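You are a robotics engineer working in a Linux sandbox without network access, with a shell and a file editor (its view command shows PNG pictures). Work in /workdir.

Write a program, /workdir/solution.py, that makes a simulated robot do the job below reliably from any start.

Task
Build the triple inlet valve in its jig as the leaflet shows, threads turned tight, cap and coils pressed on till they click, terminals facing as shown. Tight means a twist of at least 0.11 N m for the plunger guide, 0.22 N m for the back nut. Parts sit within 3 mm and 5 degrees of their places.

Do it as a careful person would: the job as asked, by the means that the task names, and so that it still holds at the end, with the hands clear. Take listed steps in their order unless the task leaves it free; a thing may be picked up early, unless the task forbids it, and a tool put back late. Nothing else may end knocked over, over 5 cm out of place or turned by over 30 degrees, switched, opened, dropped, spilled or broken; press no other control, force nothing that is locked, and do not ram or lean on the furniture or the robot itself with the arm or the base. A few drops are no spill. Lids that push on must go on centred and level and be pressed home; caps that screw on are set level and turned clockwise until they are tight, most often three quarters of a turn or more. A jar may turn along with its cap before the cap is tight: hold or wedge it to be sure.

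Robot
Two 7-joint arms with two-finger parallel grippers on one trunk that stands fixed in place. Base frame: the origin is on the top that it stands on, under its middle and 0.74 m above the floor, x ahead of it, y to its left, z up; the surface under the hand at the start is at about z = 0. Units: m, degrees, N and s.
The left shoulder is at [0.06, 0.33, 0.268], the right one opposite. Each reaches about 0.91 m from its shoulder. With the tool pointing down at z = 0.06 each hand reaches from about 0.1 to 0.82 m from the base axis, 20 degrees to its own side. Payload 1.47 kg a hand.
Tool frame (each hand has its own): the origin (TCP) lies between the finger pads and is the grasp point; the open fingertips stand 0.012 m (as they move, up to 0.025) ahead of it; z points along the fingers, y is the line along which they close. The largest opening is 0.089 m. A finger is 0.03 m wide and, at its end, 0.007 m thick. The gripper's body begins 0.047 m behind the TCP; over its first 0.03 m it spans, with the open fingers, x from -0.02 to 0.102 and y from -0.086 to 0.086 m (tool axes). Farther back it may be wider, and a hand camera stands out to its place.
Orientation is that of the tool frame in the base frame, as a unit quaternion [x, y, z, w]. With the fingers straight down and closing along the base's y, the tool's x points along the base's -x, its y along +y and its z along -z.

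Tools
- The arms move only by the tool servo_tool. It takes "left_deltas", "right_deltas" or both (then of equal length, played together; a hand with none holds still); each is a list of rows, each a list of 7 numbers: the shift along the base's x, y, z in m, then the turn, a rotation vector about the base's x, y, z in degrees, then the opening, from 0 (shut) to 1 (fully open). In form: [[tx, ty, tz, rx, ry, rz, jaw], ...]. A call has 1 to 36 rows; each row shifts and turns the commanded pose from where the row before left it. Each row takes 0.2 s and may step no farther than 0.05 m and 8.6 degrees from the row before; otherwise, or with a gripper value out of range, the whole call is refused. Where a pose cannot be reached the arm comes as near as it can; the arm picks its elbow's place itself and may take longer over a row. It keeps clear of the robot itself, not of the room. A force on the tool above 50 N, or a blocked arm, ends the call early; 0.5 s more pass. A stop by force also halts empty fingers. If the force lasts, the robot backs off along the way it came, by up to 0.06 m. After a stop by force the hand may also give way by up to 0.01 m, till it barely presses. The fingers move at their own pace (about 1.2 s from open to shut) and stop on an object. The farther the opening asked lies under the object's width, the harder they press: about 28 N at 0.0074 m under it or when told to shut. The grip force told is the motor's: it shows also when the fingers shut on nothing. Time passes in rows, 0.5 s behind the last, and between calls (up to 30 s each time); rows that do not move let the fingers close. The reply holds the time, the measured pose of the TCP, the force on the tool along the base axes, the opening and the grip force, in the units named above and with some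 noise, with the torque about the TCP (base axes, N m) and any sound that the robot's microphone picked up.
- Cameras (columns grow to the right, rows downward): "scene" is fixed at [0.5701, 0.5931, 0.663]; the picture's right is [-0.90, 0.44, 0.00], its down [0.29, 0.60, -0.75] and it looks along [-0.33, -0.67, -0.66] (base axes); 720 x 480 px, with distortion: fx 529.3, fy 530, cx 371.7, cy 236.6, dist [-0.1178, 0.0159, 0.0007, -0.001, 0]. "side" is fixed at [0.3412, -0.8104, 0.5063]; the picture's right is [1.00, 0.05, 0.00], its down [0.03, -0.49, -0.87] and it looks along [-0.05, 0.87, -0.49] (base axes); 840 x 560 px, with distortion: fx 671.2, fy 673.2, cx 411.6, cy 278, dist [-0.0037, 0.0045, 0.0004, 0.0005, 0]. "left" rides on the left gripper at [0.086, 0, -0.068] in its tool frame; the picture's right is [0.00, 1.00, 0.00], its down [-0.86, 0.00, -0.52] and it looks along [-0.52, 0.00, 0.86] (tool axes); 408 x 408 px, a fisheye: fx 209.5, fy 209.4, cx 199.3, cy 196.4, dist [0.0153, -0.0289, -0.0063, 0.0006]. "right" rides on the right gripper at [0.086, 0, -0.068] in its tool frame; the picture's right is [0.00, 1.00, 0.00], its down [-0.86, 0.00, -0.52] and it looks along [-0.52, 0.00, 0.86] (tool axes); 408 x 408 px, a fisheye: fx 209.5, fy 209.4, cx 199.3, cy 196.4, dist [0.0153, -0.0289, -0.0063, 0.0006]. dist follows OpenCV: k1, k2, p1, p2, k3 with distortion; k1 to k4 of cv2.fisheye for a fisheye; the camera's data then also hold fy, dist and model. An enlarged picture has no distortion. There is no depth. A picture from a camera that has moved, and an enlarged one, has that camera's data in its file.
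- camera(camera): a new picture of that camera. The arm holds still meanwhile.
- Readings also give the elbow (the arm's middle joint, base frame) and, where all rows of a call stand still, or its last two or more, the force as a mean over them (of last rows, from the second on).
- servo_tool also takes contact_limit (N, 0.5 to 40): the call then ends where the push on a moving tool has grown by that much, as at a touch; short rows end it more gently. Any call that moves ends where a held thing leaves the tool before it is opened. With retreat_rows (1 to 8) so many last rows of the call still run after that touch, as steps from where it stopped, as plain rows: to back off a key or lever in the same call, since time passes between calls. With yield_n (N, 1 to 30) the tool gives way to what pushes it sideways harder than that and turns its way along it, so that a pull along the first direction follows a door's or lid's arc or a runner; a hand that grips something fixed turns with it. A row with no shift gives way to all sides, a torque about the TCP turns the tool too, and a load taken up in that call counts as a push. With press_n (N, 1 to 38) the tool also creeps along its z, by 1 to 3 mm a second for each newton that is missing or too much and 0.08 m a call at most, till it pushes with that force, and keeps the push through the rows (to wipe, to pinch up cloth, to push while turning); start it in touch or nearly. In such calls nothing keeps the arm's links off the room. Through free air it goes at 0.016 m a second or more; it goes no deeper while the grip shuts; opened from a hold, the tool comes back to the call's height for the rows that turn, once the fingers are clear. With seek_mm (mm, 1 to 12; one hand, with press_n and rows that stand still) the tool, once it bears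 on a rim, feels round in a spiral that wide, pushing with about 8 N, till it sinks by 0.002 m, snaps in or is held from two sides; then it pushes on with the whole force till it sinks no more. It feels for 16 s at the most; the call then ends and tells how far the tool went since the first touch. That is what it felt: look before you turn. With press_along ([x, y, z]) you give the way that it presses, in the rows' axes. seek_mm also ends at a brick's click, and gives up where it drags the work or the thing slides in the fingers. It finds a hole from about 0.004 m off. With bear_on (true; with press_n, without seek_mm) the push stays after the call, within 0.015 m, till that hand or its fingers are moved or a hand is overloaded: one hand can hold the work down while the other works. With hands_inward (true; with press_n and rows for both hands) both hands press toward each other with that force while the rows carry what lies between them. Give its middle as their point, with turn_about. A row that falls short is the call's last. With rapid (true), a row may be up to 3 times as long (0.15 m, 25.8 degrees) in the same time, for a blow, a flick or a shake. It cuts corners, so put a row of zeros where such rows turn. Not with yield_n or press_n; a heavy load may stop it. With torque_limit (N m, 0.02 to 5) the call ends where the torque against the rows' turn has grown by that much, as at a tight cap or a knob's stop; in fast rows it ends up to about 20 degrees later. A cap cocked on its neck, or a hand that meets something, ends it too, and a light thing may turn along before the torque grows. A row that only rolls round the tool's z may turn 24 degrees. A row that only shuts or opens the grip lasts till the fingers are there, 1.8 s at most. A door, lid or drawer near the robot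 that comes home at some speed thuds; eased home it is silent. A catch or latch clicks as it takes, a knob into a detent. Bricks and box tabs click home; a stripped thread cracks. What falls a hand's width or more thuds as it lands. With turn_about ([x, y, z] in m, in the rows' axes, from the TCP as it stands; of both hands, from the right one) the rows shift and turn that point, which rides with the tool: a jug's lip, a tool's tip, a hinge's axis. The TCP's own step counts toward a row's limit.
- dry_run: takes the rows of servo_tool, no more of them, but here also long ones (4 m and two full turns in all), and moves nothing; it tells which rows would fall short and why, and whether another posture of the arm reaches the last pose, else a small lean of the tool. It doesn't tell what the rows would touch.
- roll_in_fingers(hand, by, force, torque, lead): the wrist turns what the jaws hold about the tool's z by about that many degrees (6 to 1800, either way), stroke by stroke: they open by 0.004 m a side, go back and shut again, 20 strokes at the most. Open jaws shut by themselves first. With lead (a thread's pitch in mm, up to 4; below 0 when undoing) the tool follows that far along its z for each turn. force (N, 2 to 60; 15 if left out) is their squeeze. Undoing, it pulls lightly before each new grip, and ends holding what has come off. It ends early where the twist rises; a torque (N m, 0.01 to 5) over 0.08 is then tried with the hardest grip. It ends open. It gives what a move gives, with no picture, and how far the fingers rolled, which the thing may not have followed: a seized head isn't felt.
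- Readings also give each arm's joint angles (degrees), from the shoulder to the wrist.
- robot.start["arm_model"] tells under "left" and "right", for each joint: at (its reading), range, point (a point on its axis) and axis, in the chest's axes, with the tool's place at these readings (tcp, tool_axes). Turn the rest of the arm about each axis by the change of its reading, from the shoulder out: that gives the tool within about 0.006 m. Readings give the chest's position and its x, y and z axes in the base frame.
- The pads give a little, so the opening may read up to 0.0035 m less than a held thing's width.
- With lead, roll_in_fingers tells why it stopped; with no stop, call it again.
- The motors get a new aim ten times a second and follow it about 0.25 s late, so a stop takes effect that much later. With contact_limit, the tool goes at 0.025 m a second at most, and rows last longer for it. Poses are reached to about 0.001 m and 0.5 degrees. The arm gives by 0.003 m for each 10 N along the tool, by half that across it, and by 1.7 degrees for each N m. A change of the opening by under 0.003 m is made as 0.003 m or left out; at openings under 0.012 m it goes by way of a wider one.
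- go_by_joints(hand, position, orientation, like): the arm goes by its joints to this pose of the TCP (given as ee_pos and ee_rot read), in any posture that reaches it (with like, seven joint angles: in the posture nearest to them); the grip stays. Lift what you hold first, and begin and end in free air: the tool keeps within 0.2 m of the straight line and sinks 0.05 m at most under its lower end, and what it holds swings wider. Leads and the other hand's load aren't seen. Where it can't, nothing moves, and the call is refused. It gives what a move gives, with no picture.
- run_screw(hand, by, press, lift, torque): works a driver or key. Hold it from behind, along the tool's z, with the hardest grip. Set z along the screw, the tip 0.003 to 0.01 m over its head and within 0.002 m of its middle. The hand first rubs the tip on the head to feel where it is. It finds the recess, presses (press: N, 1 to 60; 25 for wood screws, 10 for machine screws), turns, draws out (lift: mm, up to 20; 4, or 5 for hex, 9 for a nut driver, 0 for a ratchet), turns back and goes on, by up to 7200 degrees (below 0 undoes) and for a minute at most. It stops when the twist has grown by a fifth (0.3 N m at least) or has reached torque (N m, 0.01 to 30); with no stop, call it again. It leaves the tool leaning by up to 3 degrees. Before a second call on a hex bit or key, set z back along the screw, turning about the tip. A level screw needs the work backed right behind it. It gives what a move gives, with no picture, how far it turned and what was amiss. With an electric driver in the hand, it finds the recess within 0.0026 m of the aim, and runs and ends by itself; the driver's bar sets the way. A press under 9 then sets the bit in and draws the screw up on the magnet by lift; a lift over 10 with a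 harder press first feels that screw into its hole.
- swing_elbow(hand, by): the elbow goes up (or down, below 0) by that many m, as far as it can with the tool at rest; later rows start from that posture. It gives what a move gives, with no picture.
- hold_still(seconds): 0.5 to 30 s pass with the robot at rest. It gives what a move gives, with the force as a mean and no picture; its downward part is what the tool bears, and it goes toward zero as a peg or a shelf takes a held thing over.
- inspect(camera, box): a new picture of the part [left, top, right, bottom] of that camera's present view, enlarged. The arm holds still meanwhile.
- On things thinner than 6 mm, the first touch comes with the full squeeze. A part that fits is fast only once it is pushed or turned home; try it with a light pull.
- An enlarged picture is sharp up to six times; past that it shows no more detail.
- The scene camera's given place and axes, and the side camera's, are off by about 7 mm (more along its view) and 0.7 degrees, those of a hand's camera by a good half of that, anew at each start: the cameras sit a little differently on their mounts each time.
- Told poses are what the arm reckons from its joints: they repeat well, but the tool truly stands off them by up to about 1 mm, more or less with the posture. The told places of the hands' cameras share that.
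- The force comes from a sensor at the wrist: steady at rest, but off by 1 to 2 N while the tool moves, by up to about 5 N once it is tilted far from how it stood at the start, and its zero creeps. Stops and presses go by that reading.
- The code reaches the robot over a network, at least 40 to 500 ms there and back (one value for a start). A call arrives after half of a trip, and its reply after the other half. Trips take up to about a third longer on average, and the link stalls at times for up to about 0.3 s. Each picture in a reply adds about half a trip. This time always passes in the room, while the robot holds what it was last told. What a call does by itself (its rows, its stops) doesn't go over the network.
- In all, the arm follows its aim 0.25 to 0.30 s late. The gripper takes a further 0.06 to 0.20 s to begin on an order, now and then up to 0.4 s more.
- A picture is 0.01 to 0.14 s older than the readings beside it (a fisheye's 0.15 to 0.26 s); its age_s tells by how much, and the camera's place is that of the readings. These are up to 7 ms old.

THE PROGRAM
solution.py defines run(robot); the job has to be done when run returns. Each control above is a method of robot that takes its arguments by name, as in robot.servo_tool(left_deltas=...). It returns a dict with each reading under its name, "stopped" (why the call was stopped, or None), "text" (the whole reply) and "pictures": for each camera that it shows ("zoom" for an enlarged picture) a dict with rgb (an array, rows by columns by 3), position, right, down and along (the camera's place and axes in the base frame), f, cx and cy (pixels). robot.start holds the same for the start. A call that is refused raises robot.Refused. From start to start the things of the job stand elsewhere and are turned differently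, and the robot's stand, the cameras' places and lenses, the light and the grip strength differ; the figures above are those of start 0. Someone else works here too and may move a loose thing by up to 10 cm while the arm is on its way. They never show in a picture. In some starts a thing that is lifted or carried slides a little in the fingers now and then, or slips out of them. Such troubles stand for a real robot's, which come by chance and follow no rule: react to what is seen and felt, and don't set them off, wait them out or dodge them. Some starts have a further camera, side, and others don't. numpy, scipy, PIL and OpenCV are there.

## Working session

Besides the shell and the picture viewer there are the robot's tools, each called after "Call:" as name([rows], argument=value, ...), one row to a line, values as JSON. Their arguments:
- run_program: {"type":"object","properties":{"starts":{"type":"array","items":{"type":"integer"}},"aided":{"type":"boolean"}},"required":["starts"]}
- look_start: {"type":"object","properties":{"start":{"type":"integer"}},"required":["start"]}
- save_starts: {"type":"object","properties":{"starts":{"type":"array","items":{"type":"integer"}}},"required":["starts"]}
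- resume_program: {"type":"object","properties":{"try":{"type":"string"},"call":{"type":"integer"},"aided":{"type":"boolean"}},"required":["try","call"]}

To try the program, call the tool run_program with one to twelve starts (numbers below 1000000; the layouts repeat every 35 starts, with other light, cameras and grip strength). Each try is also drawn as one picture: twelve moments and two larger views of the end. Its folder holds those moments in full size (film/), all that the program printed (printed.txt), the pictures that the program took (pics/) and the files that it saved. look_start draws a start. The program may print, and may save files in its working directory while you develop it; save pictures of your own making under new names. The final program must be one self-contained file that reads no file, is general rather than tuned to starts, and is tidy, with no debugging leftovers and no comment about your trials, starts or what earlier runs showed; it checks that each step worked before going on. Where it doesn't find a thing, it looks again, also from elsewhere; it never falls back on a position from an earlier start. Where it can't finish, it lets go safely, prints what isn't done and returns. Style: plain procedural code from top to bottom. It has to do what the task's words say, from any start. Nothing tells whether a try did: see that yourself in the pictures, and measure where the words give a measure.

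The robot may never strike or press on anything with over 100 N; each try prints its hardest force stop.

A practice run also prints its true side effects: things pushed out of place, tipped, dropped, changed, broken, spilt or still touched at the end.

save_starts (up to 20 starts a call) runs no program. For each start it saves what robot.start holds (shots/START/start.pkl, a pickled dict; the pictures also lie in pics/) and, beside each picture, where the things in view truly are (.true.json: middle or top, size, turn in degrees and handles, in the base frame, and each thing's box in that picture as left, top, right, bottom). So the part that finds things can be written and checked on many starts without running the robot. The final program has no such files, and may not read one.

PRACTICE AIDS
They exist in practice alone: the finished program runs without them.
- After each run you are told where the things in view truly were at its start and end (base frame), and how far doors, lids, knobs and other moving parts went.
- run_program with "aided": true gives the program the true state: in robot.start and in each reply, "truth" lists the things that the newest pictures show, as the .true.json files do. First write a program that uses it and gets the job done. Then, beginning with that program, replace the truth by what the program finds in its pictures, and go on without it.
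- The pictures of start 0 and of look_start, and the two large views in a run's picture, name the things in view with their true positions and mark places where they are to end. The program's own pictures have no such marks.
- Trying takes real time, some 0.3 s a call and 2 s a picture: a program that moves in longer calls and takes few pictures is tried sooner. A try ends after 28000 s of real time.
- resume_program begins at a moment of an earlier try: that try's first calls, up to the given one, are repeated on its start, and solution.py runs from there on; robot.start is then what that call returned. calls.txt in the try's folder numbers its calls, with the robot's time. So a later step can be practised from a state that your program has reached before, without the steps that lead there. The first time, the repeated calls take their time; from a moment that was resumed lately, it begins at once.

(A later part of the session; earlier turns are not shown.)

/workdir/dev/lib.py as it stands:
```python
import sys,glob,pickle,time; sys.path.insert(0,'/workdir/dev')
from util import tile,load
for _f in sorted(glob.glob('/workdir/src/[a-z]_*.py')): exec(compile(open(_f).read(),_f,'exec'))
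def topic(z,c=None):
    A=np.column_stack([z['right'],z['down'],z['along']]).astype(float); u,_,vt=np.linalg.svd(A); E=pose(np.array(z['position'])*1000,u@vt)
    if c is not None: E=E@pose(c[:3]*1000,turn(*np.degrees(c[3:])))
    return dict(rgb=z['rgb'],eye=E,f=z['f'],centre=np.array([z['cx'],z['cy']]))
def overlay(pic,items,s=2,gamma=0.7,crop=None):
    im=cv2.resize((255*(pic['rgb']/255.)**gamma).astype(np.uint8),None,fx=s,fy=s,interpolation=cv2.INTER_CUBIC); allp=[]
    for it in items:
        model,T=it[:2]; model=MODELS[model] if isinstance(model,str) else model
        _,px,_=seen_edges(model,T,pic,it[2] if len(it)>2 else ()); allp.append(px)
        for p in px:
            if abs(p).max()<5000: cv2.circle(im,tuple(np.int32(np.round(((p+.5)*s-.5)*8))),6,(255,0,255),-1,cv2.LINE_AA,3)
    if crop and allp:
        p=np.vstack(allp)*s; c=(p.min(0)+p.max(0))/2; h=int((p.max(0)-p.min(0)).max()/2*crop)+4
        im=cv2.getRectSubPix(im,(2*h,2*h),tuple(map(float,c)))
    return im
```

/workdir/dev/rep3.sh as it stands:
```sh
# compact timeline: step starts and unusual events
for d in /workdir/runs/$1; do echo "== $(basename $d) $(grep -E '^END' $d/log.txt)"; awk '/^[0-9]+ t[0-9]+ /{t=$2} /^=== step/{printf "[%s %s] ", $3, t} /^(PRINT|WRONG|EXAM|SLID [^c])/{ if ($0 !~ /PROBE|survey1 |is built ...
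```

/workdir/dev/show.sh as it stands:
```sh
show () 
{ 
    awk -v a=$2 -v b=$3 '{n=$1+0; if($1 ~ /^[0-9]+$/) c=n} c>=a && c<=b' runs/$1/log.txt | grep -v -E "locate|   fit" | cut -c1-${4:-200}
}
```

```bash
cd /workdir; cat src/b_shapes* | sed -n 1,139p; grep -h "^SEAT" runs/03[4-8]*/log.txt | awk '{k=$2; s=$NF; print k, s}' | sort -k1,1 -k2,2n | awk '{a[$1]=a[$1]" "$2; n[$1]++} END{for(k in a){split(a[k],v," "); printf "%s n=%d:",k,n[k]; for(i=1;i<=12;i++) printf " %s",v[i]; printf " ... med %s\n", v[int(n[k]/2)]}}'
```

```text
# ---------------------------------------------------------------- shapes of the things

AIR, DARK, GREY, LIGHT, RED, GREEN, BLUE, BRASS, METAL, PAPER = range(10)


def lathe(colour, outline, x=0.0, y=0.0):
    """A turned solid: its closed outline as (height, radius), running up the outside."""
    return dict(colour=colour, outline=np.array(outline, float), axis=np.array([x, y, 0.0]))


def rod(colour, z0, z1, r, x=0.0, y=0.0):
    return lathe(colour, [(z0, 0), (z0, r), (z1, r), (z1, 0)], x, y)


def block(colour, xs, ys, zs):
    return dict(colour=colour, low=np.array([xs[0], ys[0], zs[0]], float),
                high=np.array([xs[1], ys[1], zs[1]], float))


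CUPS = (-50.0, 0.0, 50.0)
INLET = 55.0
CUP_OUTLINE = [(0, 0), (0, 5), (1, 6), (22, 6), (22, 14.2), (23, 15.1), (34, 15.1), (34, 11.6), (41.9, 11.5),
               (41.8, 9.5), (36.2, 9.5), (36.2, 0)]
NECK_OUTLINE = [(44, 9.4), (44, 12.8), (52.9, 12.5), (61.5, 12.6), (61.7, 9.45)]
SHAPES = {
    'jig': [block(GREY, (-39.7, 84.6), (-99.6, 99.6), (0, 5.7)), block(GREY, (-14.1, 14.1), (-68, 68), (6, 30)),
            rod(GREY, 6, 30, 12, INLET), rod(AIR, 6, 29.2, 4.4, INLET), rod(AIR, 29.2, 30, 5.2, INLET)]
           + [rod(AIR, 7, 30, 6.3, 0, y) for y in CUPS],
    'stand': [block(DARK, (-18, 18), (-60, 60), (0, 12))] + [rod(AIR, 2, 12, 4.5, 0, y) for y in (-40, 0, 40)],
    'body': [lathe(LIGHT, CUP_OUTLINE, 0, y) for y in CUPS] + [rod(DARK, 35.7, 36.5, 2.85, 0, y) for y in CUPS]
            + [block(LIGHT, (-6.9, 6.9), (-50, 50), (23.3, 33)), block(LIGHT, (0, INLET), (-7.9, 7.9), (23.3, 33)),
               block(LIGHT, (INLET - 14.9, INLET + 14.9), (-14.9, 14.9), (22.5, 44)), rod(LIGHT, 0, 22.5, 4, INLET),
               lathe(LIGHT, NECK_OUTLINE, INLET)],
    'bracket': [block(BRASS, (-17.95, 17.95), (-39.95, 39.95), (7, 9)), block(BRASS, (-18, -16.1), (-40, 40), (0, 7)),
                block(BRASS, (16.1, 18), (-40, 40), (0, 7)), rod(AIR, 7, 9, 13.6),
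                rod(AIR, 7, 9, 2.5, 0, -31), rod(AIR, 7, 9, 2.5, 0, 31)],
    'nut': [lathe(DARK, [(0, 14.7), (0, 18.7), (9.3, 18.7), (9.3, 13.5), (1.2, 13.5)])],
    'limiter': [lathe(GREEN, [(0, 0), (0, 8), (1.2, 9.1), (10, 9.1), (11, 8), (11, 0)]),
                rod(DARK, 10.5, 11.1, 4.5), rod(DARK, 0, 0.5, 4.5)],
    'filter': [lathe(LIGHT, [(0, 0), (0, 7.4), (2, 9), (14, 9), (14, 0)]),
               block(LIGHT, (-6.4, 6.4), (-1.5, 1.5), (14, 23))],
    'cap': [lathe(RED, [(0, 13), (0, 15.5), (17, 15.5), (18, 14.6), (18, 0), (16, 0), (16, 13)])],
    'diaphragm': [lathe(DARK, [(0, 0), (0, 8.2), (1.2, 9.05), (4.3, 9.05), (5.2, 8), (5.2, 0)]),
                  lathe(LIGHT, [(5.2, 0), (5.2, 6.5), (13, 6.5), (12.8, 4.3), (6.8, 4.3), (6.8, 0)])],
    'plunger': [lathe(METAL, [(0, 0), (0, 3), (1, 4), (21, 4), (21, 0)]), rod(DARK, 1, 3.1, 4),
                lathe(GREY, [(21, 0), (21, 4), (22, 2.9), (22, 2.5), (29.6, 2.5), (29.6, 0)])],
    'guide': [lathe(GREY, [(0, 13.1), (0, 15.3), (16.3, 15.4), (18, 14.5), (18, 6.45), (45.8, 6.5), (47, 5.2),
                           (47, 0), (44, 0), (44, 4.5), (16, 4.5), (16, 6.8), (9, 6.8), (9, 12.5), (0.8, 12.4)])],
    'coil': [block(BLUE, (-14.9, 14.8), (-14, 14), (2, 24.8)), block(METAL, (-12, 12), (-15.5, 15.5), (0, 26.5)),
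             block(BLUE, (-19.9, -14.9), (-8.8, 8.8), (10.3, 23.4)), rod(AIR, 0, 26.5, 7.1)]
            + [block(BRASS, (-28, -19.9), (y - 0.4, y + 0.4), (13.4, 19.8)) for y in (-4, 4)],
    'column': [rod(LIGHT, 0, 11, 64), rod(LIGHT, 0, 320, 48), block(LIGHT, (-110, 0), (-16, 16), (0, 70))],
    'mast': [rod(GREY, 0, 48, 51), block(DARK, (-35, 35), (-36, 36), (0, 88))],
    'boom': [block(DARK, (-90, 73), (-28, 28), (88, 107)), rod(DARK, 88, 118, 31, -90)]
            + [block(DARK, (-45 - 20 * k, 15 - 20 * k), (-19, 19), (107 + 77 * k, 184 + 77 * k)) for k in range(5)],
    'finger': [block(DARK, (-15.5, 15.5), (0.4, 7), (-41, 0)), block(DARK, (-9, 9), (7, 13.5), (-55, -8)),
               block(DARK, (-15.5, 15.5), (3, 24), (-60, -38)), block(DARK, (-14, 14), (12, 50), (-80, -52))],
}


def edges_of_lathe(solid, step):
    """Rows of (point, normal of one face, normal of the other, is it a crease)."""
    outline, rows = solid['outline'], []
    sides = np.roll(outline, -1, 0) - outline
    faces = unit(np.c_[-sides[:, 1], sides[:, 0] * (-1 if solid['colour'] == AIR else 1)])

    def swept(zr, angles):
        return np.c_[zr[1] * np.cos(angles), zr[1] * np.sin(angles), np.full(len(angles), zr[0])]

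    for k, corner in enumerate(outline):
        if corner[1] > 0:
            a = np.linspace(0, 2 * np.pi, max(20, int(6.3 * corner[1] / step)), endpoint=False)
            rows.append(np.c_[swept(corner, a) + solid['axis'], swept(faces[k - 1], a), swept(faces[k], a),
                              np.ones(len(a))])
        if corner[1] > 0 and faces[k, 1] > 0.9 and sides[k, 0] > 1.5:
            a, count = np.radians(np.arange(0, 360, 6.0)), int(sides[k, 0] / step) + 1
            for t in (np.arange(count) + 0.5) / count:
                rows.append(np.c_[swept(corner + t * sides[k], a) + solid['axis'], swept(faces[k], a - np.pi / 60),
                                  swept(faces[k], a + np.pi / 60), np.zeros(len(a))])
    return np.vstack(rows)


def edges_of_block(solid, step):
    ends, rows = (solid['low'], solid['high']), []
    for along, b, c in ((0, 1, 2), (1, 2, 0), (2, 0, 1)):
        count = int((ends[1][along] - ends[0][along]) / step) + 1
        for i, j in ((0, 0), (0, 1), (1, 0), (1, 1)):
            row = np.zeros((count, 10))
            row[:, along] = np.interp(np.arange(count) + 0.5, [0, count], [ends[0][along], ends[1][along]])
            row[:, b], row[:, c], row[:, 3 + b], row[:, 6 + c], row[:, 9] = ends[i][b], ends[j][c], 2 * i - 1, 2 * j - 1, 1
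            rows.append(row)
    return np.vstack(rows)


def make_model(solids):
    """Edge points for fitting, a voxel grid of colours for casting rays, and surface points for clearances."""
    def edges(step):
        return np.vstack([(edges_of_lathe if 'outline' in s else edges_of_block)(s, step) for s in solids])

    rough = edges(3.0)[:, :3]
    low, high = rough.min(0), rough.max(0)
    cell = max(0.3, norm(high - low) / 250)
    rows = edges(max(0.8, norm(high - low) / 80))
    x, y, z = np.ix_(*[np.arange(a - 1.5 * cell, b + 2 * cell, cell) for a, b in zip(low, high)])
    grid = np.zeros((x.size, y.size, z.size), np.uint8)
    for s in solids:
        if 'outline' in s:
            section, zoom = np.zeros((800, 800), bool), 790 / s['outline'].max()
            cv2.fillPoly(section.view(np.uint8), [np.int32(s['outline'][:, ::-1] * zoom)], 1)
            r = np.hypot(x - s['axis'][0], y - s['axis'][1])
            inside = (z >= 0) & section[np.int32(np.clip(z * zoom, 0, 799)), np.int32(np.minimum(r * zoom, 799))]
        else:
            inside = ((x >= s['low'][0]) & (x <= s['high'][0]) & (y >= s['low'][1]) & (y <= s['high'][1])
                      & (z >= s['low'][2]) & (z <= s['high'][2]))
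        grid[inside] = s['colour']
    middle, stride = (low + high) / 2, max(1, int(0.9 / cell))
    filled = grid[::stride, ::stride, ::stride] > 0
    skin = np.argwhere(filled & ~ndimage.binary_erosion(filled)) * stride * cell + low - 1.5 * cell
    return dict(points=rows[:, :3], n1=rows[:, 3:6], n2=rows[:, 6:9], crease=rows[:, 9] > 0, grid=grid, cell=cell,
                corner=low - 2 * cell, middle=middle, radius=norm(rows[:, :3] - middle, axis=1).max(),
                rough=rough[::max(1, len(rough) // 600)], skin=skin)


MODELS = {kind: make_model(solids) for kind, solids in SHAPES.items()}


def colour_at(model, points):
    index = np.clip((points - model['corner']) / model['cell'], 0, np.array(model['grid'].shape) - 1).astype(int)
    return model['grid'][index[..., 0], index[..., 1], index[..., 2]]


def cast(model, starts, directions):
    """The colour that each ray meets first; all in the model's own frame."""
    middle = ((model['middle'] - starts) * directions).sum(-1)
    t = np.maximum(middle - model['radius'], 0)[:, None] + np.arange(0, 2 * model['radius'], 2.5 * model['cell'])
    met = colour_at(model, starts[..., None, :] + t[..., None] * directions[:, None])
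    return met[np.arange(len(met)), (met > 0).argmax(1)]

limiter n=38: 0.53 0.54 0.54 0.54 0.55 0.55 0.55 0.57 0.57 0.58 0.58 0.58 ... med 0.63
guide n=217: 0.65 0.65 0.66 0.66 0.67 0.67 0.67 0.68 0.68 0.68 0.68 0.68 ... med 0.71
cap n=45: 0.86 0.86 0.86 0.87 0.87 0.87 0.87 0.87 0.87 0.88 0.88 0.88 ... med 0.89
nut n=76: 0.52 0.54 0.54 0.55 0.63 0.65 0.65 0.66 0.66 0.67 0.67 0.68 ... med 0.77
body n=38: 0.57 0.58 0.59 0.59 0.59 0.59 0.59 0.59 0.59 0.59 0.60 0.60 ... med 0.62
plunger n=108: 0.53 0.55 0.57 0.57 0.58 0.59 0.59 0.59 0.60 0.60 0.61 0.61 ... med 0.65
filter n=37: 0.72 0.73 0.73 0.73 0.74 0.74 0.74 0.74 0.74 0.75 0.75 0.75 ... med 0.77
bracket n=38: 0.73 0.74 0.74 0.74 0.75 0.75 0.75 0.75 0.75 0.75 0.76 0.76 ... med 0.76
diaphragm n=221: 0.50 0.72 0.73 0.74 0.74 0.74 0.74 0.74 0.74 0.74 0.74 0.74 ... med 0.77
coil n=137: 0.57 0.57 0.58 0.58 0.58 0.58 0.58 0.58 0.59 0.59 0.59 0.59 ... med 0.62
```

```bash
cd /workdir; . dev/show.sh; show 038_start38 575 610 170; cat dev/e8.py dev/e9.py; sed -n 120,160p dev/harness.py; cat dev/st.py
```

```text
576 dry_run right every row is in reach
577 dry_run right every row is in reach
PLAN diaphragm [250.  27.   6.] up 1.00 right w 13 [ 62. 405.  33.   2.   0.] gap 240 -> up 1.00 cpu 0.0
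578 t982 servo r 2  [359.4 -0.2 151.3] F 1 -1 -0.4 w21.1 g0 j 2 50 1  
579 dry_run right every row is in reach
580 t985 servo r 10  [250.4 27.3 87.1] F 1 -0 -0.5 w21.1 g0 j 2 37 -3  
581 t987 servo r 2  [250.6 27.4 87.3] F 1 -0 -0.4 w55.2 g0 j 2 37 -4  
LOOK diaphragm c582 [250.  28.   6.] tilt 0 truth [250.  27.   7.] 0 
583 t990 servo r 2  [250.6 27.4 87.2] F 1 -0 -0.4 w27.2 g0 j 2 37 -4  
584 dry_run right every row is in reach
585 t993 servo r 12 conta=5 [250.1 27.5 32.8] F 1 -1 -0.3 w27.2 g0 j 15 29 -13  
586 t996 servo r 2  [250.1 27.4 33.0] F 1 -1 0.1 w9.7 g7 j 15 29 -13  
588 t998 servo r 4  [250.4 28.2 87.8] F 0 -1 -0.7 w9.7 g7 j 2 38 -3  
589 dry_run right every row is in reach
590 dry_run right every row is in reach
591 t1001 servo r 11  [304.2 -49.1 118.3] F 0 -1 -0.5 w10.4 g0 j -12 44 10 stopped in row 11 (right hand): the held thing left the tool 
592 t1003 servo r 2  [304.3 -49.0 118.2] F 0 -1 -0.4 w19.2 g0 j -12 44 10  
593 t1005 servo r 4  [304.8 -48.2 173.4] F 1 -0 -0.5 w19.2 g0 j -16 55 13  
594 dry_run right every row is in reach
595 t1006 servo r 3  [305.0 -51.0 130.4] F 0 -1 -0.7 w19.2 g0 j -14 46 11  
596 t1008 servo r 2  [305.3 -50.0 130.2] F 0 -1 -0.2 w70.0 g0 j -14 46 11  
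599 dry_run right every row is in reach
600 t1013 servo r 11  [305.4 -49.9 130.6] F 0 -1 -0.3 w70.0 g0 j -18 47 -46  
601 t1014 servo r 2  [305.4 -49.9 130.7] F 1 -1 -0.3 w70.0 g0 j -18 47 -45  
604 dry_run right every row is in reach
605 t1020 servo r 19  [305.3 -49.6 130.6] F 0 -1 -0.2 w70.0 g0 j -10 45 68  
606 t1021 servo r 2  [305.3 -49.5 131.0] F 0 -1 -0.2 w70.0 g0 j -10 45 68  
SEAT diaphragm x rise none score 0.50
PRINT c608 Setback with the diaphragm: the diaphragm is not in its place.
609 t1024 servo l 2  [257.9 528.0 329.9] F -1 0 -0.6 w88.3 g0 j -25 93 -16  
610 t1025 servo r 2  [305.3 -49.5 130.9] F 1 -1 -0.2 w70.0 g0 j -10 45 68  

_travel,_lower2=travel,lower_onto
def lower_onto(hand,base,spot,facing):
    kind=ARM[hand]['held']['kind']
    rng=DEV.setdefault('rng',np.random.default_rng(int(abs(all_of('jig')[0]['pose'][:2,3]).sum()*10)))
    if kind not in DEV.setdefault('dropped',[]) and not DEV['state']:
        DEV['dropped'].append(kind)
        if rng.random()<0.65:
            goal=base['pose']@pose((*spot,PLACES[kind]['entry']+35),facing)@inverse(ARM[hand]['held']['in_hand'])
            way=way_to(hand,goal)
            if way:
                rows=rows_along(hand,way,30,8); k=int(rng.integers(0,max(1,len(rows)*0.8)))
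                if k: play(hand,rows[:k])
                here=ARM[hand]['pose']; tilted=raised(hand,above(here,15)@pose((0,0,0),turn(y=rng.uniform(-25,45),x=rng.uniform(-20,20))))
                if not objection(hand,[here,tilted]): move(hand,[tilted])
                jaw=ARM[hand]['jaw']; set_opening(hand,ARM[hand]['width']+10)
                dlog('PRINT c%d DROP'%DEV['calls'],kind,ARM[hand]['pose'][:3,3].round())
                move(hand,[above(here,15)]); set_opening(hand,jaw)
                raise Setback('dropped')
    _lower2(hand,base,spot,facing)
ALL[:]=[s for s in ALL if s[1][1]==0]

_ptc=press_till_click
def press_till_click(hand):
    h=ARM[hand]['held']
    if h and not DEV.get('skipped'+h['kind']): DEV['skipped'+h['kind']]=1; return print('PROBE unpressed',h['kind'])
    return _ptc(hand)
    if not c: return False,text
    t=min(c,key=lambda t:norm(1000*np.array(t['centre'])-middle_of(thing)))
    return abs(tilt-t['tilt'])>12 or norm(1000*np.array(t['centre'])-middle_of(thing))>6, text+' truth %s %s'%((1000*np.array(t['centre'])).round(),t['tilt'])
_look_at,_examine,_search,_nudge,_views_round=look_at,examine,search,nudge,views_round
def look_at(thing,hand):
    _look_at(thing,hand); bad,text=dev_truth(thing); dlog('WRONG' if bad and not thing['fallen'] else 'LOOK',text,'fallen'*bool(thing['fallen']))
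def search(*a,**k):
    r=_search(*a,**k); DEV['score']=r[0]; return r
def views_round(thing):
    pics=_views_round(thing)
    pickle.dump(dict(pics=[_slim(p) for p in pics],things=THINGS,thing=thing),open('ex_%04d.pkl'%DEV['calls'],'wb'))
    for p in pics: del p['call']
    DEV['shares']=[]; return pics
def examine(thing):
    t0=time.process_time(); r=_examine(thing); bad,text=dev_truth(thing)
    dlog('EXAM','BAD' if bad and r else 'yes' if r else 'no',text,'%.2f'%DEV['score'],np.round(DEV['shares'][-2:],2),'%.0fs'%(time.process_time()-t0)); return r
def nudge(thing):
    r=_nudge(thing); print('NUDGE',r is not None); return r
_fit2=fit
def fit(*a,**k):
    r=_fit2(*a,**k); DEV.setdefault('shares',[]).append(r[1]); return r
exec(open('/workdir/dev/lib.py').read())
import zlib,base64
def load_state(run,n):
    s=pickle.loads(zlib.decompress(base64.b85decode(open(sorted(glob.glob(f'/workdir/runs/{run}*'))[0]+f'/state_{n}.txt').read().split(' ',1)[1])))
    THINGS[:]=s['things']; MAP.update(s['map'])
    for h in HANDS: ARM[h].update(dict(failed=[]),**s['arm'][h])
    map_clutter()
```

```bash
cd /workdir; sh dev/rep3.sh 038_start27 2500; sh dev/rep3.sh 038_start62 2500;  sh dev/rep3.sh 038_start3 2500
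```

```text
== 038_start27 END t3917 cpu 438 mem 464
Eno:plunger@c236 Eyes:plunger@c248 [1 t597] [2 t658] [3 t839] [4 t878] [5 t917] [6 t978] [7 t1030] [8 t1139] [9 t1241] [10 t1293] [11 t1345] [12 t1398] Eyes:guide@c802 [13 t1652] Eyes:guide@c902 [14 t1917] Eno:guide@c1000 c1000 the guide is not where it was seen. | c1024 survey2 10 guide | Eyes:guide@c1036 c1044 NUDGE True | Eyes:guide@c1057 c1065 NUDGE True | Eyes:guide@c1078 c1086 NUDGE True | Eyes:guide@c1099 c1107 NUDGE True | Eyes:guide@c1120 c1128 NUDGE True | Eyes:guide@c1143 c1151 NUDGE True | Eyes:guide@c1164 c1172 NUDGE True | Eyes:guide@c1189 c1197 NUDGE True | Eyes:guide@c1210 c1218 NUDGE True | Eyes:guide@c1231 c1239 NUDGE True | Eyes:guide@c1252 c1260 NUDGE True | Eyes:guide@c1273 c1281 NUDGE True | c1281 the guide could not be brought into a good grip. | Eyes:guide@c1299 c1307 NUDGE True | Eyes:guide@c1320 c1328 NUDGE True | Eyes:guide@c1341 c1349 NUDGE True | Eyes:guide@c1362 c1370 NUDGE True | Eyes:guide@c1383 c1391 NUDGE True | Eyes:guide@c1404 c1412 NUDGE True | Eyes:guide@c1425 c1433 NUDGE True | Eyes:guide@c1446 c1454 NUDGE True | Eyes:guide@c1467 c1475 NUDGE True | Eyes:guide@c1488 c1496 NUDGE True | Eyes:guide@c1509 c1517 NUDGE True | Eyes:guide@c1530 c1538 NUDGE True | c1538 the guide could not be brought into a good grip. | Eyes:guide@c1556 c1564 NUDGE True | Eyes:guide@c1577 c1585 NUDGE True | Eyes:guide@c1598 c1606 NUDGE True | Eyes:guide@c1619 c1627 NUDGE True | Eyes:guide@c1640 c1648 NUDGE True | Eyes:guide@c1661 c1669 NUDGE True | Eyes:guide@c1682 c1690 NUDGE True | Eyes:guide@c1703 c1711 NUDGE True | Eyes:guide@c1724 c1732 NUDGE True | Eyes:guide@c1749 c1757 NUDGE True | Eyes:guide@c1774 c1782 NUDGE True | Eyes:guide@c1795 c1803 NUDGE True | c1803 the guide could not be brought into a good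 grip. | c1809 CRASH   File "solution.py", line 1930, in take_step     if DEV['t']>D | 

== 038_start62 END t3076 cpu 335 mem 568
Eno:plunger@c234 c394 survey2 95 plunger | [1 t710] SLID bracket [ 0.4 -0.   1.7] [ 0.  -0.1  0. ] | [2 t766] [3 t941] [4 t978] [5 t1014] c615 the left hand did not arrive: stopped in row 16 (left hand): the held  | c643 survey3 10 cap plunger | Eyes:cap@c655 Eno:plunger@c671 Eno:plunger@c683 Eno:plunger@c695 Eno:plunger@c707 [6 t1299] [7 t1357] [8 t1444] [9 t1539] c920 the plunger did not come up. | c945 survey4 10 plunger | Eyes:plunger@c957 Eyes:plunger@c969 Eno:plunger@c981 Eno:plunger@c995 [10 t1753] [11 t1806] c1210 survey5 90 plunger | Eyes:plunger@c1226 c1226 NUDGE False | c1226 no hand can get at the plunger. | c1232 NUDGE False | c1232 no hand can get at the plunger. | c1234 NUDGE False | c1234 no hand can get at the plunger. | c1236 NUDGE False | c1236 no hand can get at the plunger. | c1238 NUDGE False | c1238 no hand can get at the plunger. | c1240 SKIP plunger | [12 t2114] Eyes:guide@c1276 [13 t2362] Eyes:guide@c1378 [14 t2628] [15 t2818] [16 t2936] [17 t3007] 

== 038_start3 END t3978 cpu 283 mem 480
Eyes:plunger@c257 [1 t524] [2 t581] [3 t790] [4 t831] [5 t888] [6 t950] [7 t1009] [8 t1066] [9 t1139] [10 t1182] [11 t1254] [12 t1336] Eyes:guide@c743 [13 t1580] Eyes:guide@c843 c862 the right hand did not arrive: it fell short. | [14 t1855] c956 the right hand did not arrive: it fell short. | c970 the right hand did not arrive: it fell short. | [15 t2163] [16 t2250] [17 t2317] c1295 the right hand did not arrive: it fell short. | EBAD:coil@c1317 c1372 NUDGE True | EBAD:coil@c1396 c1462 NUDGE True | Eyes:coil@c1488 c1555 NUDGE True | Eyes:coil@c1581 c1665 NUDGE True | Eyes:coil@c1679 c2476 NUDGE True | Eyes:coil@c2485 c3189 NUDGE True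 | Eyes:coil@c3198 c3415 the right hand did not arrive: it fell short. | c3436 the right hand did not arrive: it fell short. | c3445 CRASH   File "solution.py", line 1930, in take_step     if DEV['t']>D | 
```

```bash
cd /workdir; sed -n '/^def agreement/,$p' src/c_vision*; cat dev/hole2.py; cat dev/lib.py; cat dev/q8.py; cat dev/q7.py
```

```text
def agreement(model, T, small, blockers, shifts):
    """How well a reduced picture shows the model's edges and colours, with the model moved by each of the shifts."""
    _, pixels, normals = seen_edges(model, T, small, blockers, 300)
    patches, colours = seen_colours(model, T, small, blockers)
    channels = np.r_[np.round(np.arctan2(normals[:, 1], normals[:, 0]) * 8 / np.pi).astype(int) % 8, 8 + colours]
    weights = np.r_[np.full(len(pixels), 0.5 / max(len(pixels), 1)), 0.5 * colour_weights(colours)].astype(np.float32)
    middle, maps = apply(T, model['middle']), small['maps']
    moved = np.float32(project(small, middle + shifts) - project(small, middle) + 1.5)
    u, v = (np.float32(np.r_[pixels, patches].T)[..., None] + moved.T[:, None]).astype(np.int32)
    return weights @ maps[channels[:, None], np.clip(v, 0, maps.shape[1] - 1), np.clip(u, 0, maps.shape[2] - 1)] / 255


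def slide(model, T, smalls, reach, blockers):
    """Slides the posed model over the ground; gives the best score that the pictures agree on and the pose that has it."""
    step = max(model['radius'] / 26, min(model['radius'] / 13, reach / 6))
    along = step * np.arange(-int(reach / step), int(reach / step) + 1)
    shifts = np.stack(np.meshgrid(along, along, [0.0]), -1).reshape(-1, 3)
    scores = np.mean([agreement(model, T, small, hidden, shifts) for small, hidden in zip(smalls, blockers)], 0)
    return scores.max(), shifted(T, shifts[scores.argmax()])


def edges_across(pic, pixels, normals, reach):
    """Along each normal: the offsets, in pixels, of the edges within reach and how clear they are."""
    smooth = cv2.GaussianBlur(pic['rgb'].astype(np.float32), (0, 0), 0.9)
    offsets = np.arange(-np.ceil(reach) - 2, np.ceil(reach) + 3)
    line = pixels[:, None] + offsets[:, None] * normals[:, None]
    profile = sum(cv2.remap(smooth, np.float32(line + side * normals[:, None, ::-1] * [-1, 1]), None,
                            cv2.INTER_LINEAR, borderMode=cv2.BORDER_REPLICATE) for side in (-1.5, 0, 1.5)) / 3
    slope = norm(profile[:, 2:] - profile[:, :-2], axis=-1) / 2
    before, here, after = slope[:, :-2], slope[:, 1:-1], slope[:, 2:]
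    peak = (here > before) & (here >= after)
    exact = offsets[2:-2] + peak * 0.5 * (before - after) / np.minimum(before - 2 * here + after, -1e-6)
    contrast = np.maximum(here - 0.6, 0) / (profile[:, 2:-2].mean(-1) + 25)
    return exact, peak * np.tanh(contrast / 0.05)


def fit(model, T, pics, slack, blockers=None, axes=np.eye(3), start=1.5):
    """Draws the model's edges onto the pictures' edges. slack is how far the pose may be off along and
    about the axes (0 holds it fast). Gives the pose, the share of edges found, and the matched points."""
    slack = np.array(slack, float)
    free, moved = slack > 0, np.zeros(6)
    for blur in (start, start / 2.5, 0.0):
        middle, views = apply(T, model['middle']), []
        for k, pic in enumerate(pics):
            points, pixels, normals = seen_edges(model, T, pic, blockers[k] if blockers else ())
            inside = in_frame(pic, pixels, 4)
            if inside.sum() >= 10:
                scale = mm_per_pixel(pic, middle)
                sigma = max(blur / scale, 0.2 / scale, 0.8)
                points, pixels, normals = points[inside], pixels[inside], normals[inside]
                views.append((pic, points, pixels, normals, sigma, *edges_across(pic, pixels, normals, 3 * sigma + 1)))
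        if not views:
            return T, 0.0, []
        for _ in range(6):
            H, g, found, matches = np.zeros((6, 6)), np.zeros(6), [], []
            middle = apply(T, model['middle'])
            for pic, points, pixels, normals, sigma, offsets, clear in views:
                here = apply(T, points)
                now = project(pic, here)
                gaps = offsets - ((now - pixels) * normals).sum(1)[:, None]
                votes = clear * np.exp(-0.5 * (gaps / sigma) ** 2)
                total = votes.sum(1)
                gap, weight = (votes * gaps).sum(1) / (total + 1e-9), total / (total + 0.3)
                pull = np.stack([((project(pic, here + 0.01 * e) - now) * normals).sum(1) * 100 for e in axes.T], 1)
                J = np.c_[pull, np.radians(np.cross((here - middle) @ axes, pull))]
                H += J.T @ (J * weight[:, None]) / sigma ** 2
                g += J.T @ (gap * weight) / sigma ** 2
                found.append(np.minimum(total, 1))
                matches.append((points, now + gap[:, None] * normals, normals, weight))
            prior, step = 10 / slack[free] ** 2, np.zeros(6)
            step[free] = np.linalg.solve(H[np.ix_(free, free)] + np.diag(prior), g[free] - prior * moved[free])
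            moved += step
            spin = turn(*axes @ step[3:])
            T = pose(middle + axes @ step[:3] - spin @ middle, spin) @ T
    return T, np.concatenate(found).mean(), matches

exec(open('/workdir/dev/test_find.py').read().split("if __name__")[0])
for run in sys.argv[1:]:
    D=pickle.load(open(f'/workdir/runs/{run}/survey.pkl','rb')); THINGS[:]=D['things']; MAP.clear(); MAP.update(D['map'])
    exec(open('/workdir/dev/st.py').read().split("import zlib,base64")[1].join(['import zlib,base64','']))
    pics=[p for p in D['pics'] if p['suits']==('large','small')]
    load_state(run,0); LINK.update(setbacks=0)
    t0=time.process_time(); look_into_holes(pics); print(run,time.process_time()-t0,[(middle_of(t).round(1),round(t['score'],2)) for t in all_of('plunger')])
    for th in all_of('plunger'):
        if floor_at(middle_of(th)):
            map_room(but=th)
            o=grasps(th, GRIPS['plunger'], (0, 15, -15, 30, -30, 38, -37, 45, 52, 60), range(-16, 17, 2))
            print(middle_of(th).round(1),len(o),[(round(c,1),g['width'],T[2,3].round(1),round(float(T[2,2]),2)) for c,T,g in sorted(o,key=lambda o:o[0])[:200:25]])
            print(' single',[round(locate('plunger',p,th['pose'],8,th)[0],2) for p in pics])
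            for k in (0,4,9):
                sc,T=search('plunger',pics[k:k+3],middle_of(th),25,True,True,th)
                T2,share,_=fit(MODELS['plunger'],T,pics[k:k+3],(3,3,3,5,5,5),[blockers_in(p,th) for p in pics[k:k+3]],start=1)
                print(' exam',round(sc,2),round(share,2),apply(T2,MODELS['plunger']['middle']).round(1),T2[2,2].round(2))
import sys,glob,pickle,time; sys.path.insert(0,'/workdir/dev')
from util import tile,load
for _f in sorted(glob.glob('/workdir/src/[a-z]_*.py')): exec(compile(open(_f).read(),_f,'exec'))
def topic(z,c=None):
    A=np.column_stack([z['right'],z['down'],z['along']]).astype(float); u,_,vt=np.linalg.svd(A); E=pose(np.array(z['position'])*1000,u@vt)
    if c is not None: E=E@pose(c[:3]*1000,turn(*np.degrees(c[3:])))
    return dict(rgb=z['rgb'],eye=E,f=z['f'],centre=np.array([z['cx'],z['cy']]))
def overlay(pic,items,s=2,gamma=0.7,crop=None):
    im=cv2.resize((255*(pic['rgb']/255.)**gamma).astype(np.uint8),None,fx=s,fy=s,interpolation=cv2.INTER_CUBIC); allp=[]
    for it in items:
        model,T=it[:2]; model=MODELS[model] if isinstance(model,str) else model
        _,px,_=seen_edges(model,T,pic,it[2] if len(it)>2 else ()); allp.append(px)
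        for p in px:
            if abs(p).max()<5000: cv2.circle(im,tuple(np.int32(np.round(((p+.5)*s-.5)*8))),6,(255,0,255),-1,cv2.LINE_AA,3)
    if crop and allp:
        p=np.vstack(allp)*s; c=(p.min(0)+p.max(0))/2; h=int((p.max(0)-p.min(0)).max()/2*crop)+4
        im=cv2.getRectSubPix(im,(2*h,2*h),tuple(map(float,c)))
    return im
exec(open('/workdir/dev/st.py').read())
run,n,kind=sys.argv[1:4]
load_state(run,int(n)); LINK.update(setbacks=0)
for h in HANDS:
    ARM[h]['pose']=from_stance(h,(SIDE_OF[h]*45,280,330,-SIDE_OF[h]*45,0)); ARM[h]['joints']=[0]*7; ARM[h]['held']=None
print([(t['kind'],middle_of(t).round()[:2].tolist()) for t in THINGS if t['loose']])
thing=all_of(kind,loose=True)[int(sys.argv[4]) if len(sys.argv)>4 else 0]
map_room(but=thing)
m=middle_of(thing); c=map_cells(m)
crop=MAP['exact'][c[0]-200:c[0]+200,c[1]-200:c[1]+200]
im=cv2.applyColorMap(np.uint8(np.minimum(crop,300)**.6*8.3)[::-1,::-1],cv2.COLORMAP_TURBO); cv2.circle(im,(200,200),5,(255,255,255),1); cv2.imwrite('/workdir/dev/a.png',cv2.resize(im,None,fx=1.5,fy=1.5))
options = grasps(thing, GRIPS[kind], (0, 15, -15, 30, -30, 38, -37, 45, 52, 60), range(-16, 17, 2))
print(m,len(options))
for h in HANDS:
    ok=[(c,T) for c,T,g in options if comfortable(h,T)]
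    print(h,len(ok),[ (stance(h,T).round().tolist(),round(norm(hover_over(T,16)-T))) for c,T in sorted(ok,key=lambda o:o[0])[:400:20]])
# offline smoke test of nudge/examine with stubs
__name__='x'
exec(open('/workdir/dev/tp.py').read())
load_state('032_start20',8)
for h in HANDS:
    ARM[h]['pose']=from_stance(h,(SIDE_OF[h]*45,280,330,-SIDE_OF[h]*45,0)); ARM[h]['joints']=[0]*7; ARM[h]['held']=None
def show(t):
    t0=time.time(); map_room(but=t); r=next(((T,p) for T,p in drags(t) if any(comfortable(h,T) for h in HANDS)),None)
    print(t['kind'],(apply(inverse(J),middle_of(t))).round(),t['pose'][2,:3].round(1),r and ((r[0][:3,3]-middle_of(t)).round(),stance('left',r[0])[3:].round(),(J[:3,:3].T@r[1]).round()),'%.1fs'%(time.time()-t0))
J=all_of('jig')[0]['pose']
t=all_of('diaphragm',loose=True)[0]; show(t)
for kind,loc,up in (('diaphragm',(84,-15),UP),('diaphragm',(29,-70),LEANING),('plunger',(27,-39),SIDE),('plunger',(22,-20),SIDE),('coil',(-29,50),(0,1,0)),('coil',(1,-92),(0,1,0)),('diaphragm',(25,-18),UP),('guide',(35,45),SIDE)):
    t=all_of(kind,loose=True)[0]; old=t['pose']
    for k in range(3):
        for _ in range(50):
            t['pose']=resting(kind,turn(z=DICE.uniform(0,360))@rest_turns(kind,up)[0],apply(J,(*loc,0))); map_room(but=t)
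            if gap_under(t['pose'],MODELS[kind]['skin'],'exact')>-1: break
        show(t)
    t['pose']=old
```

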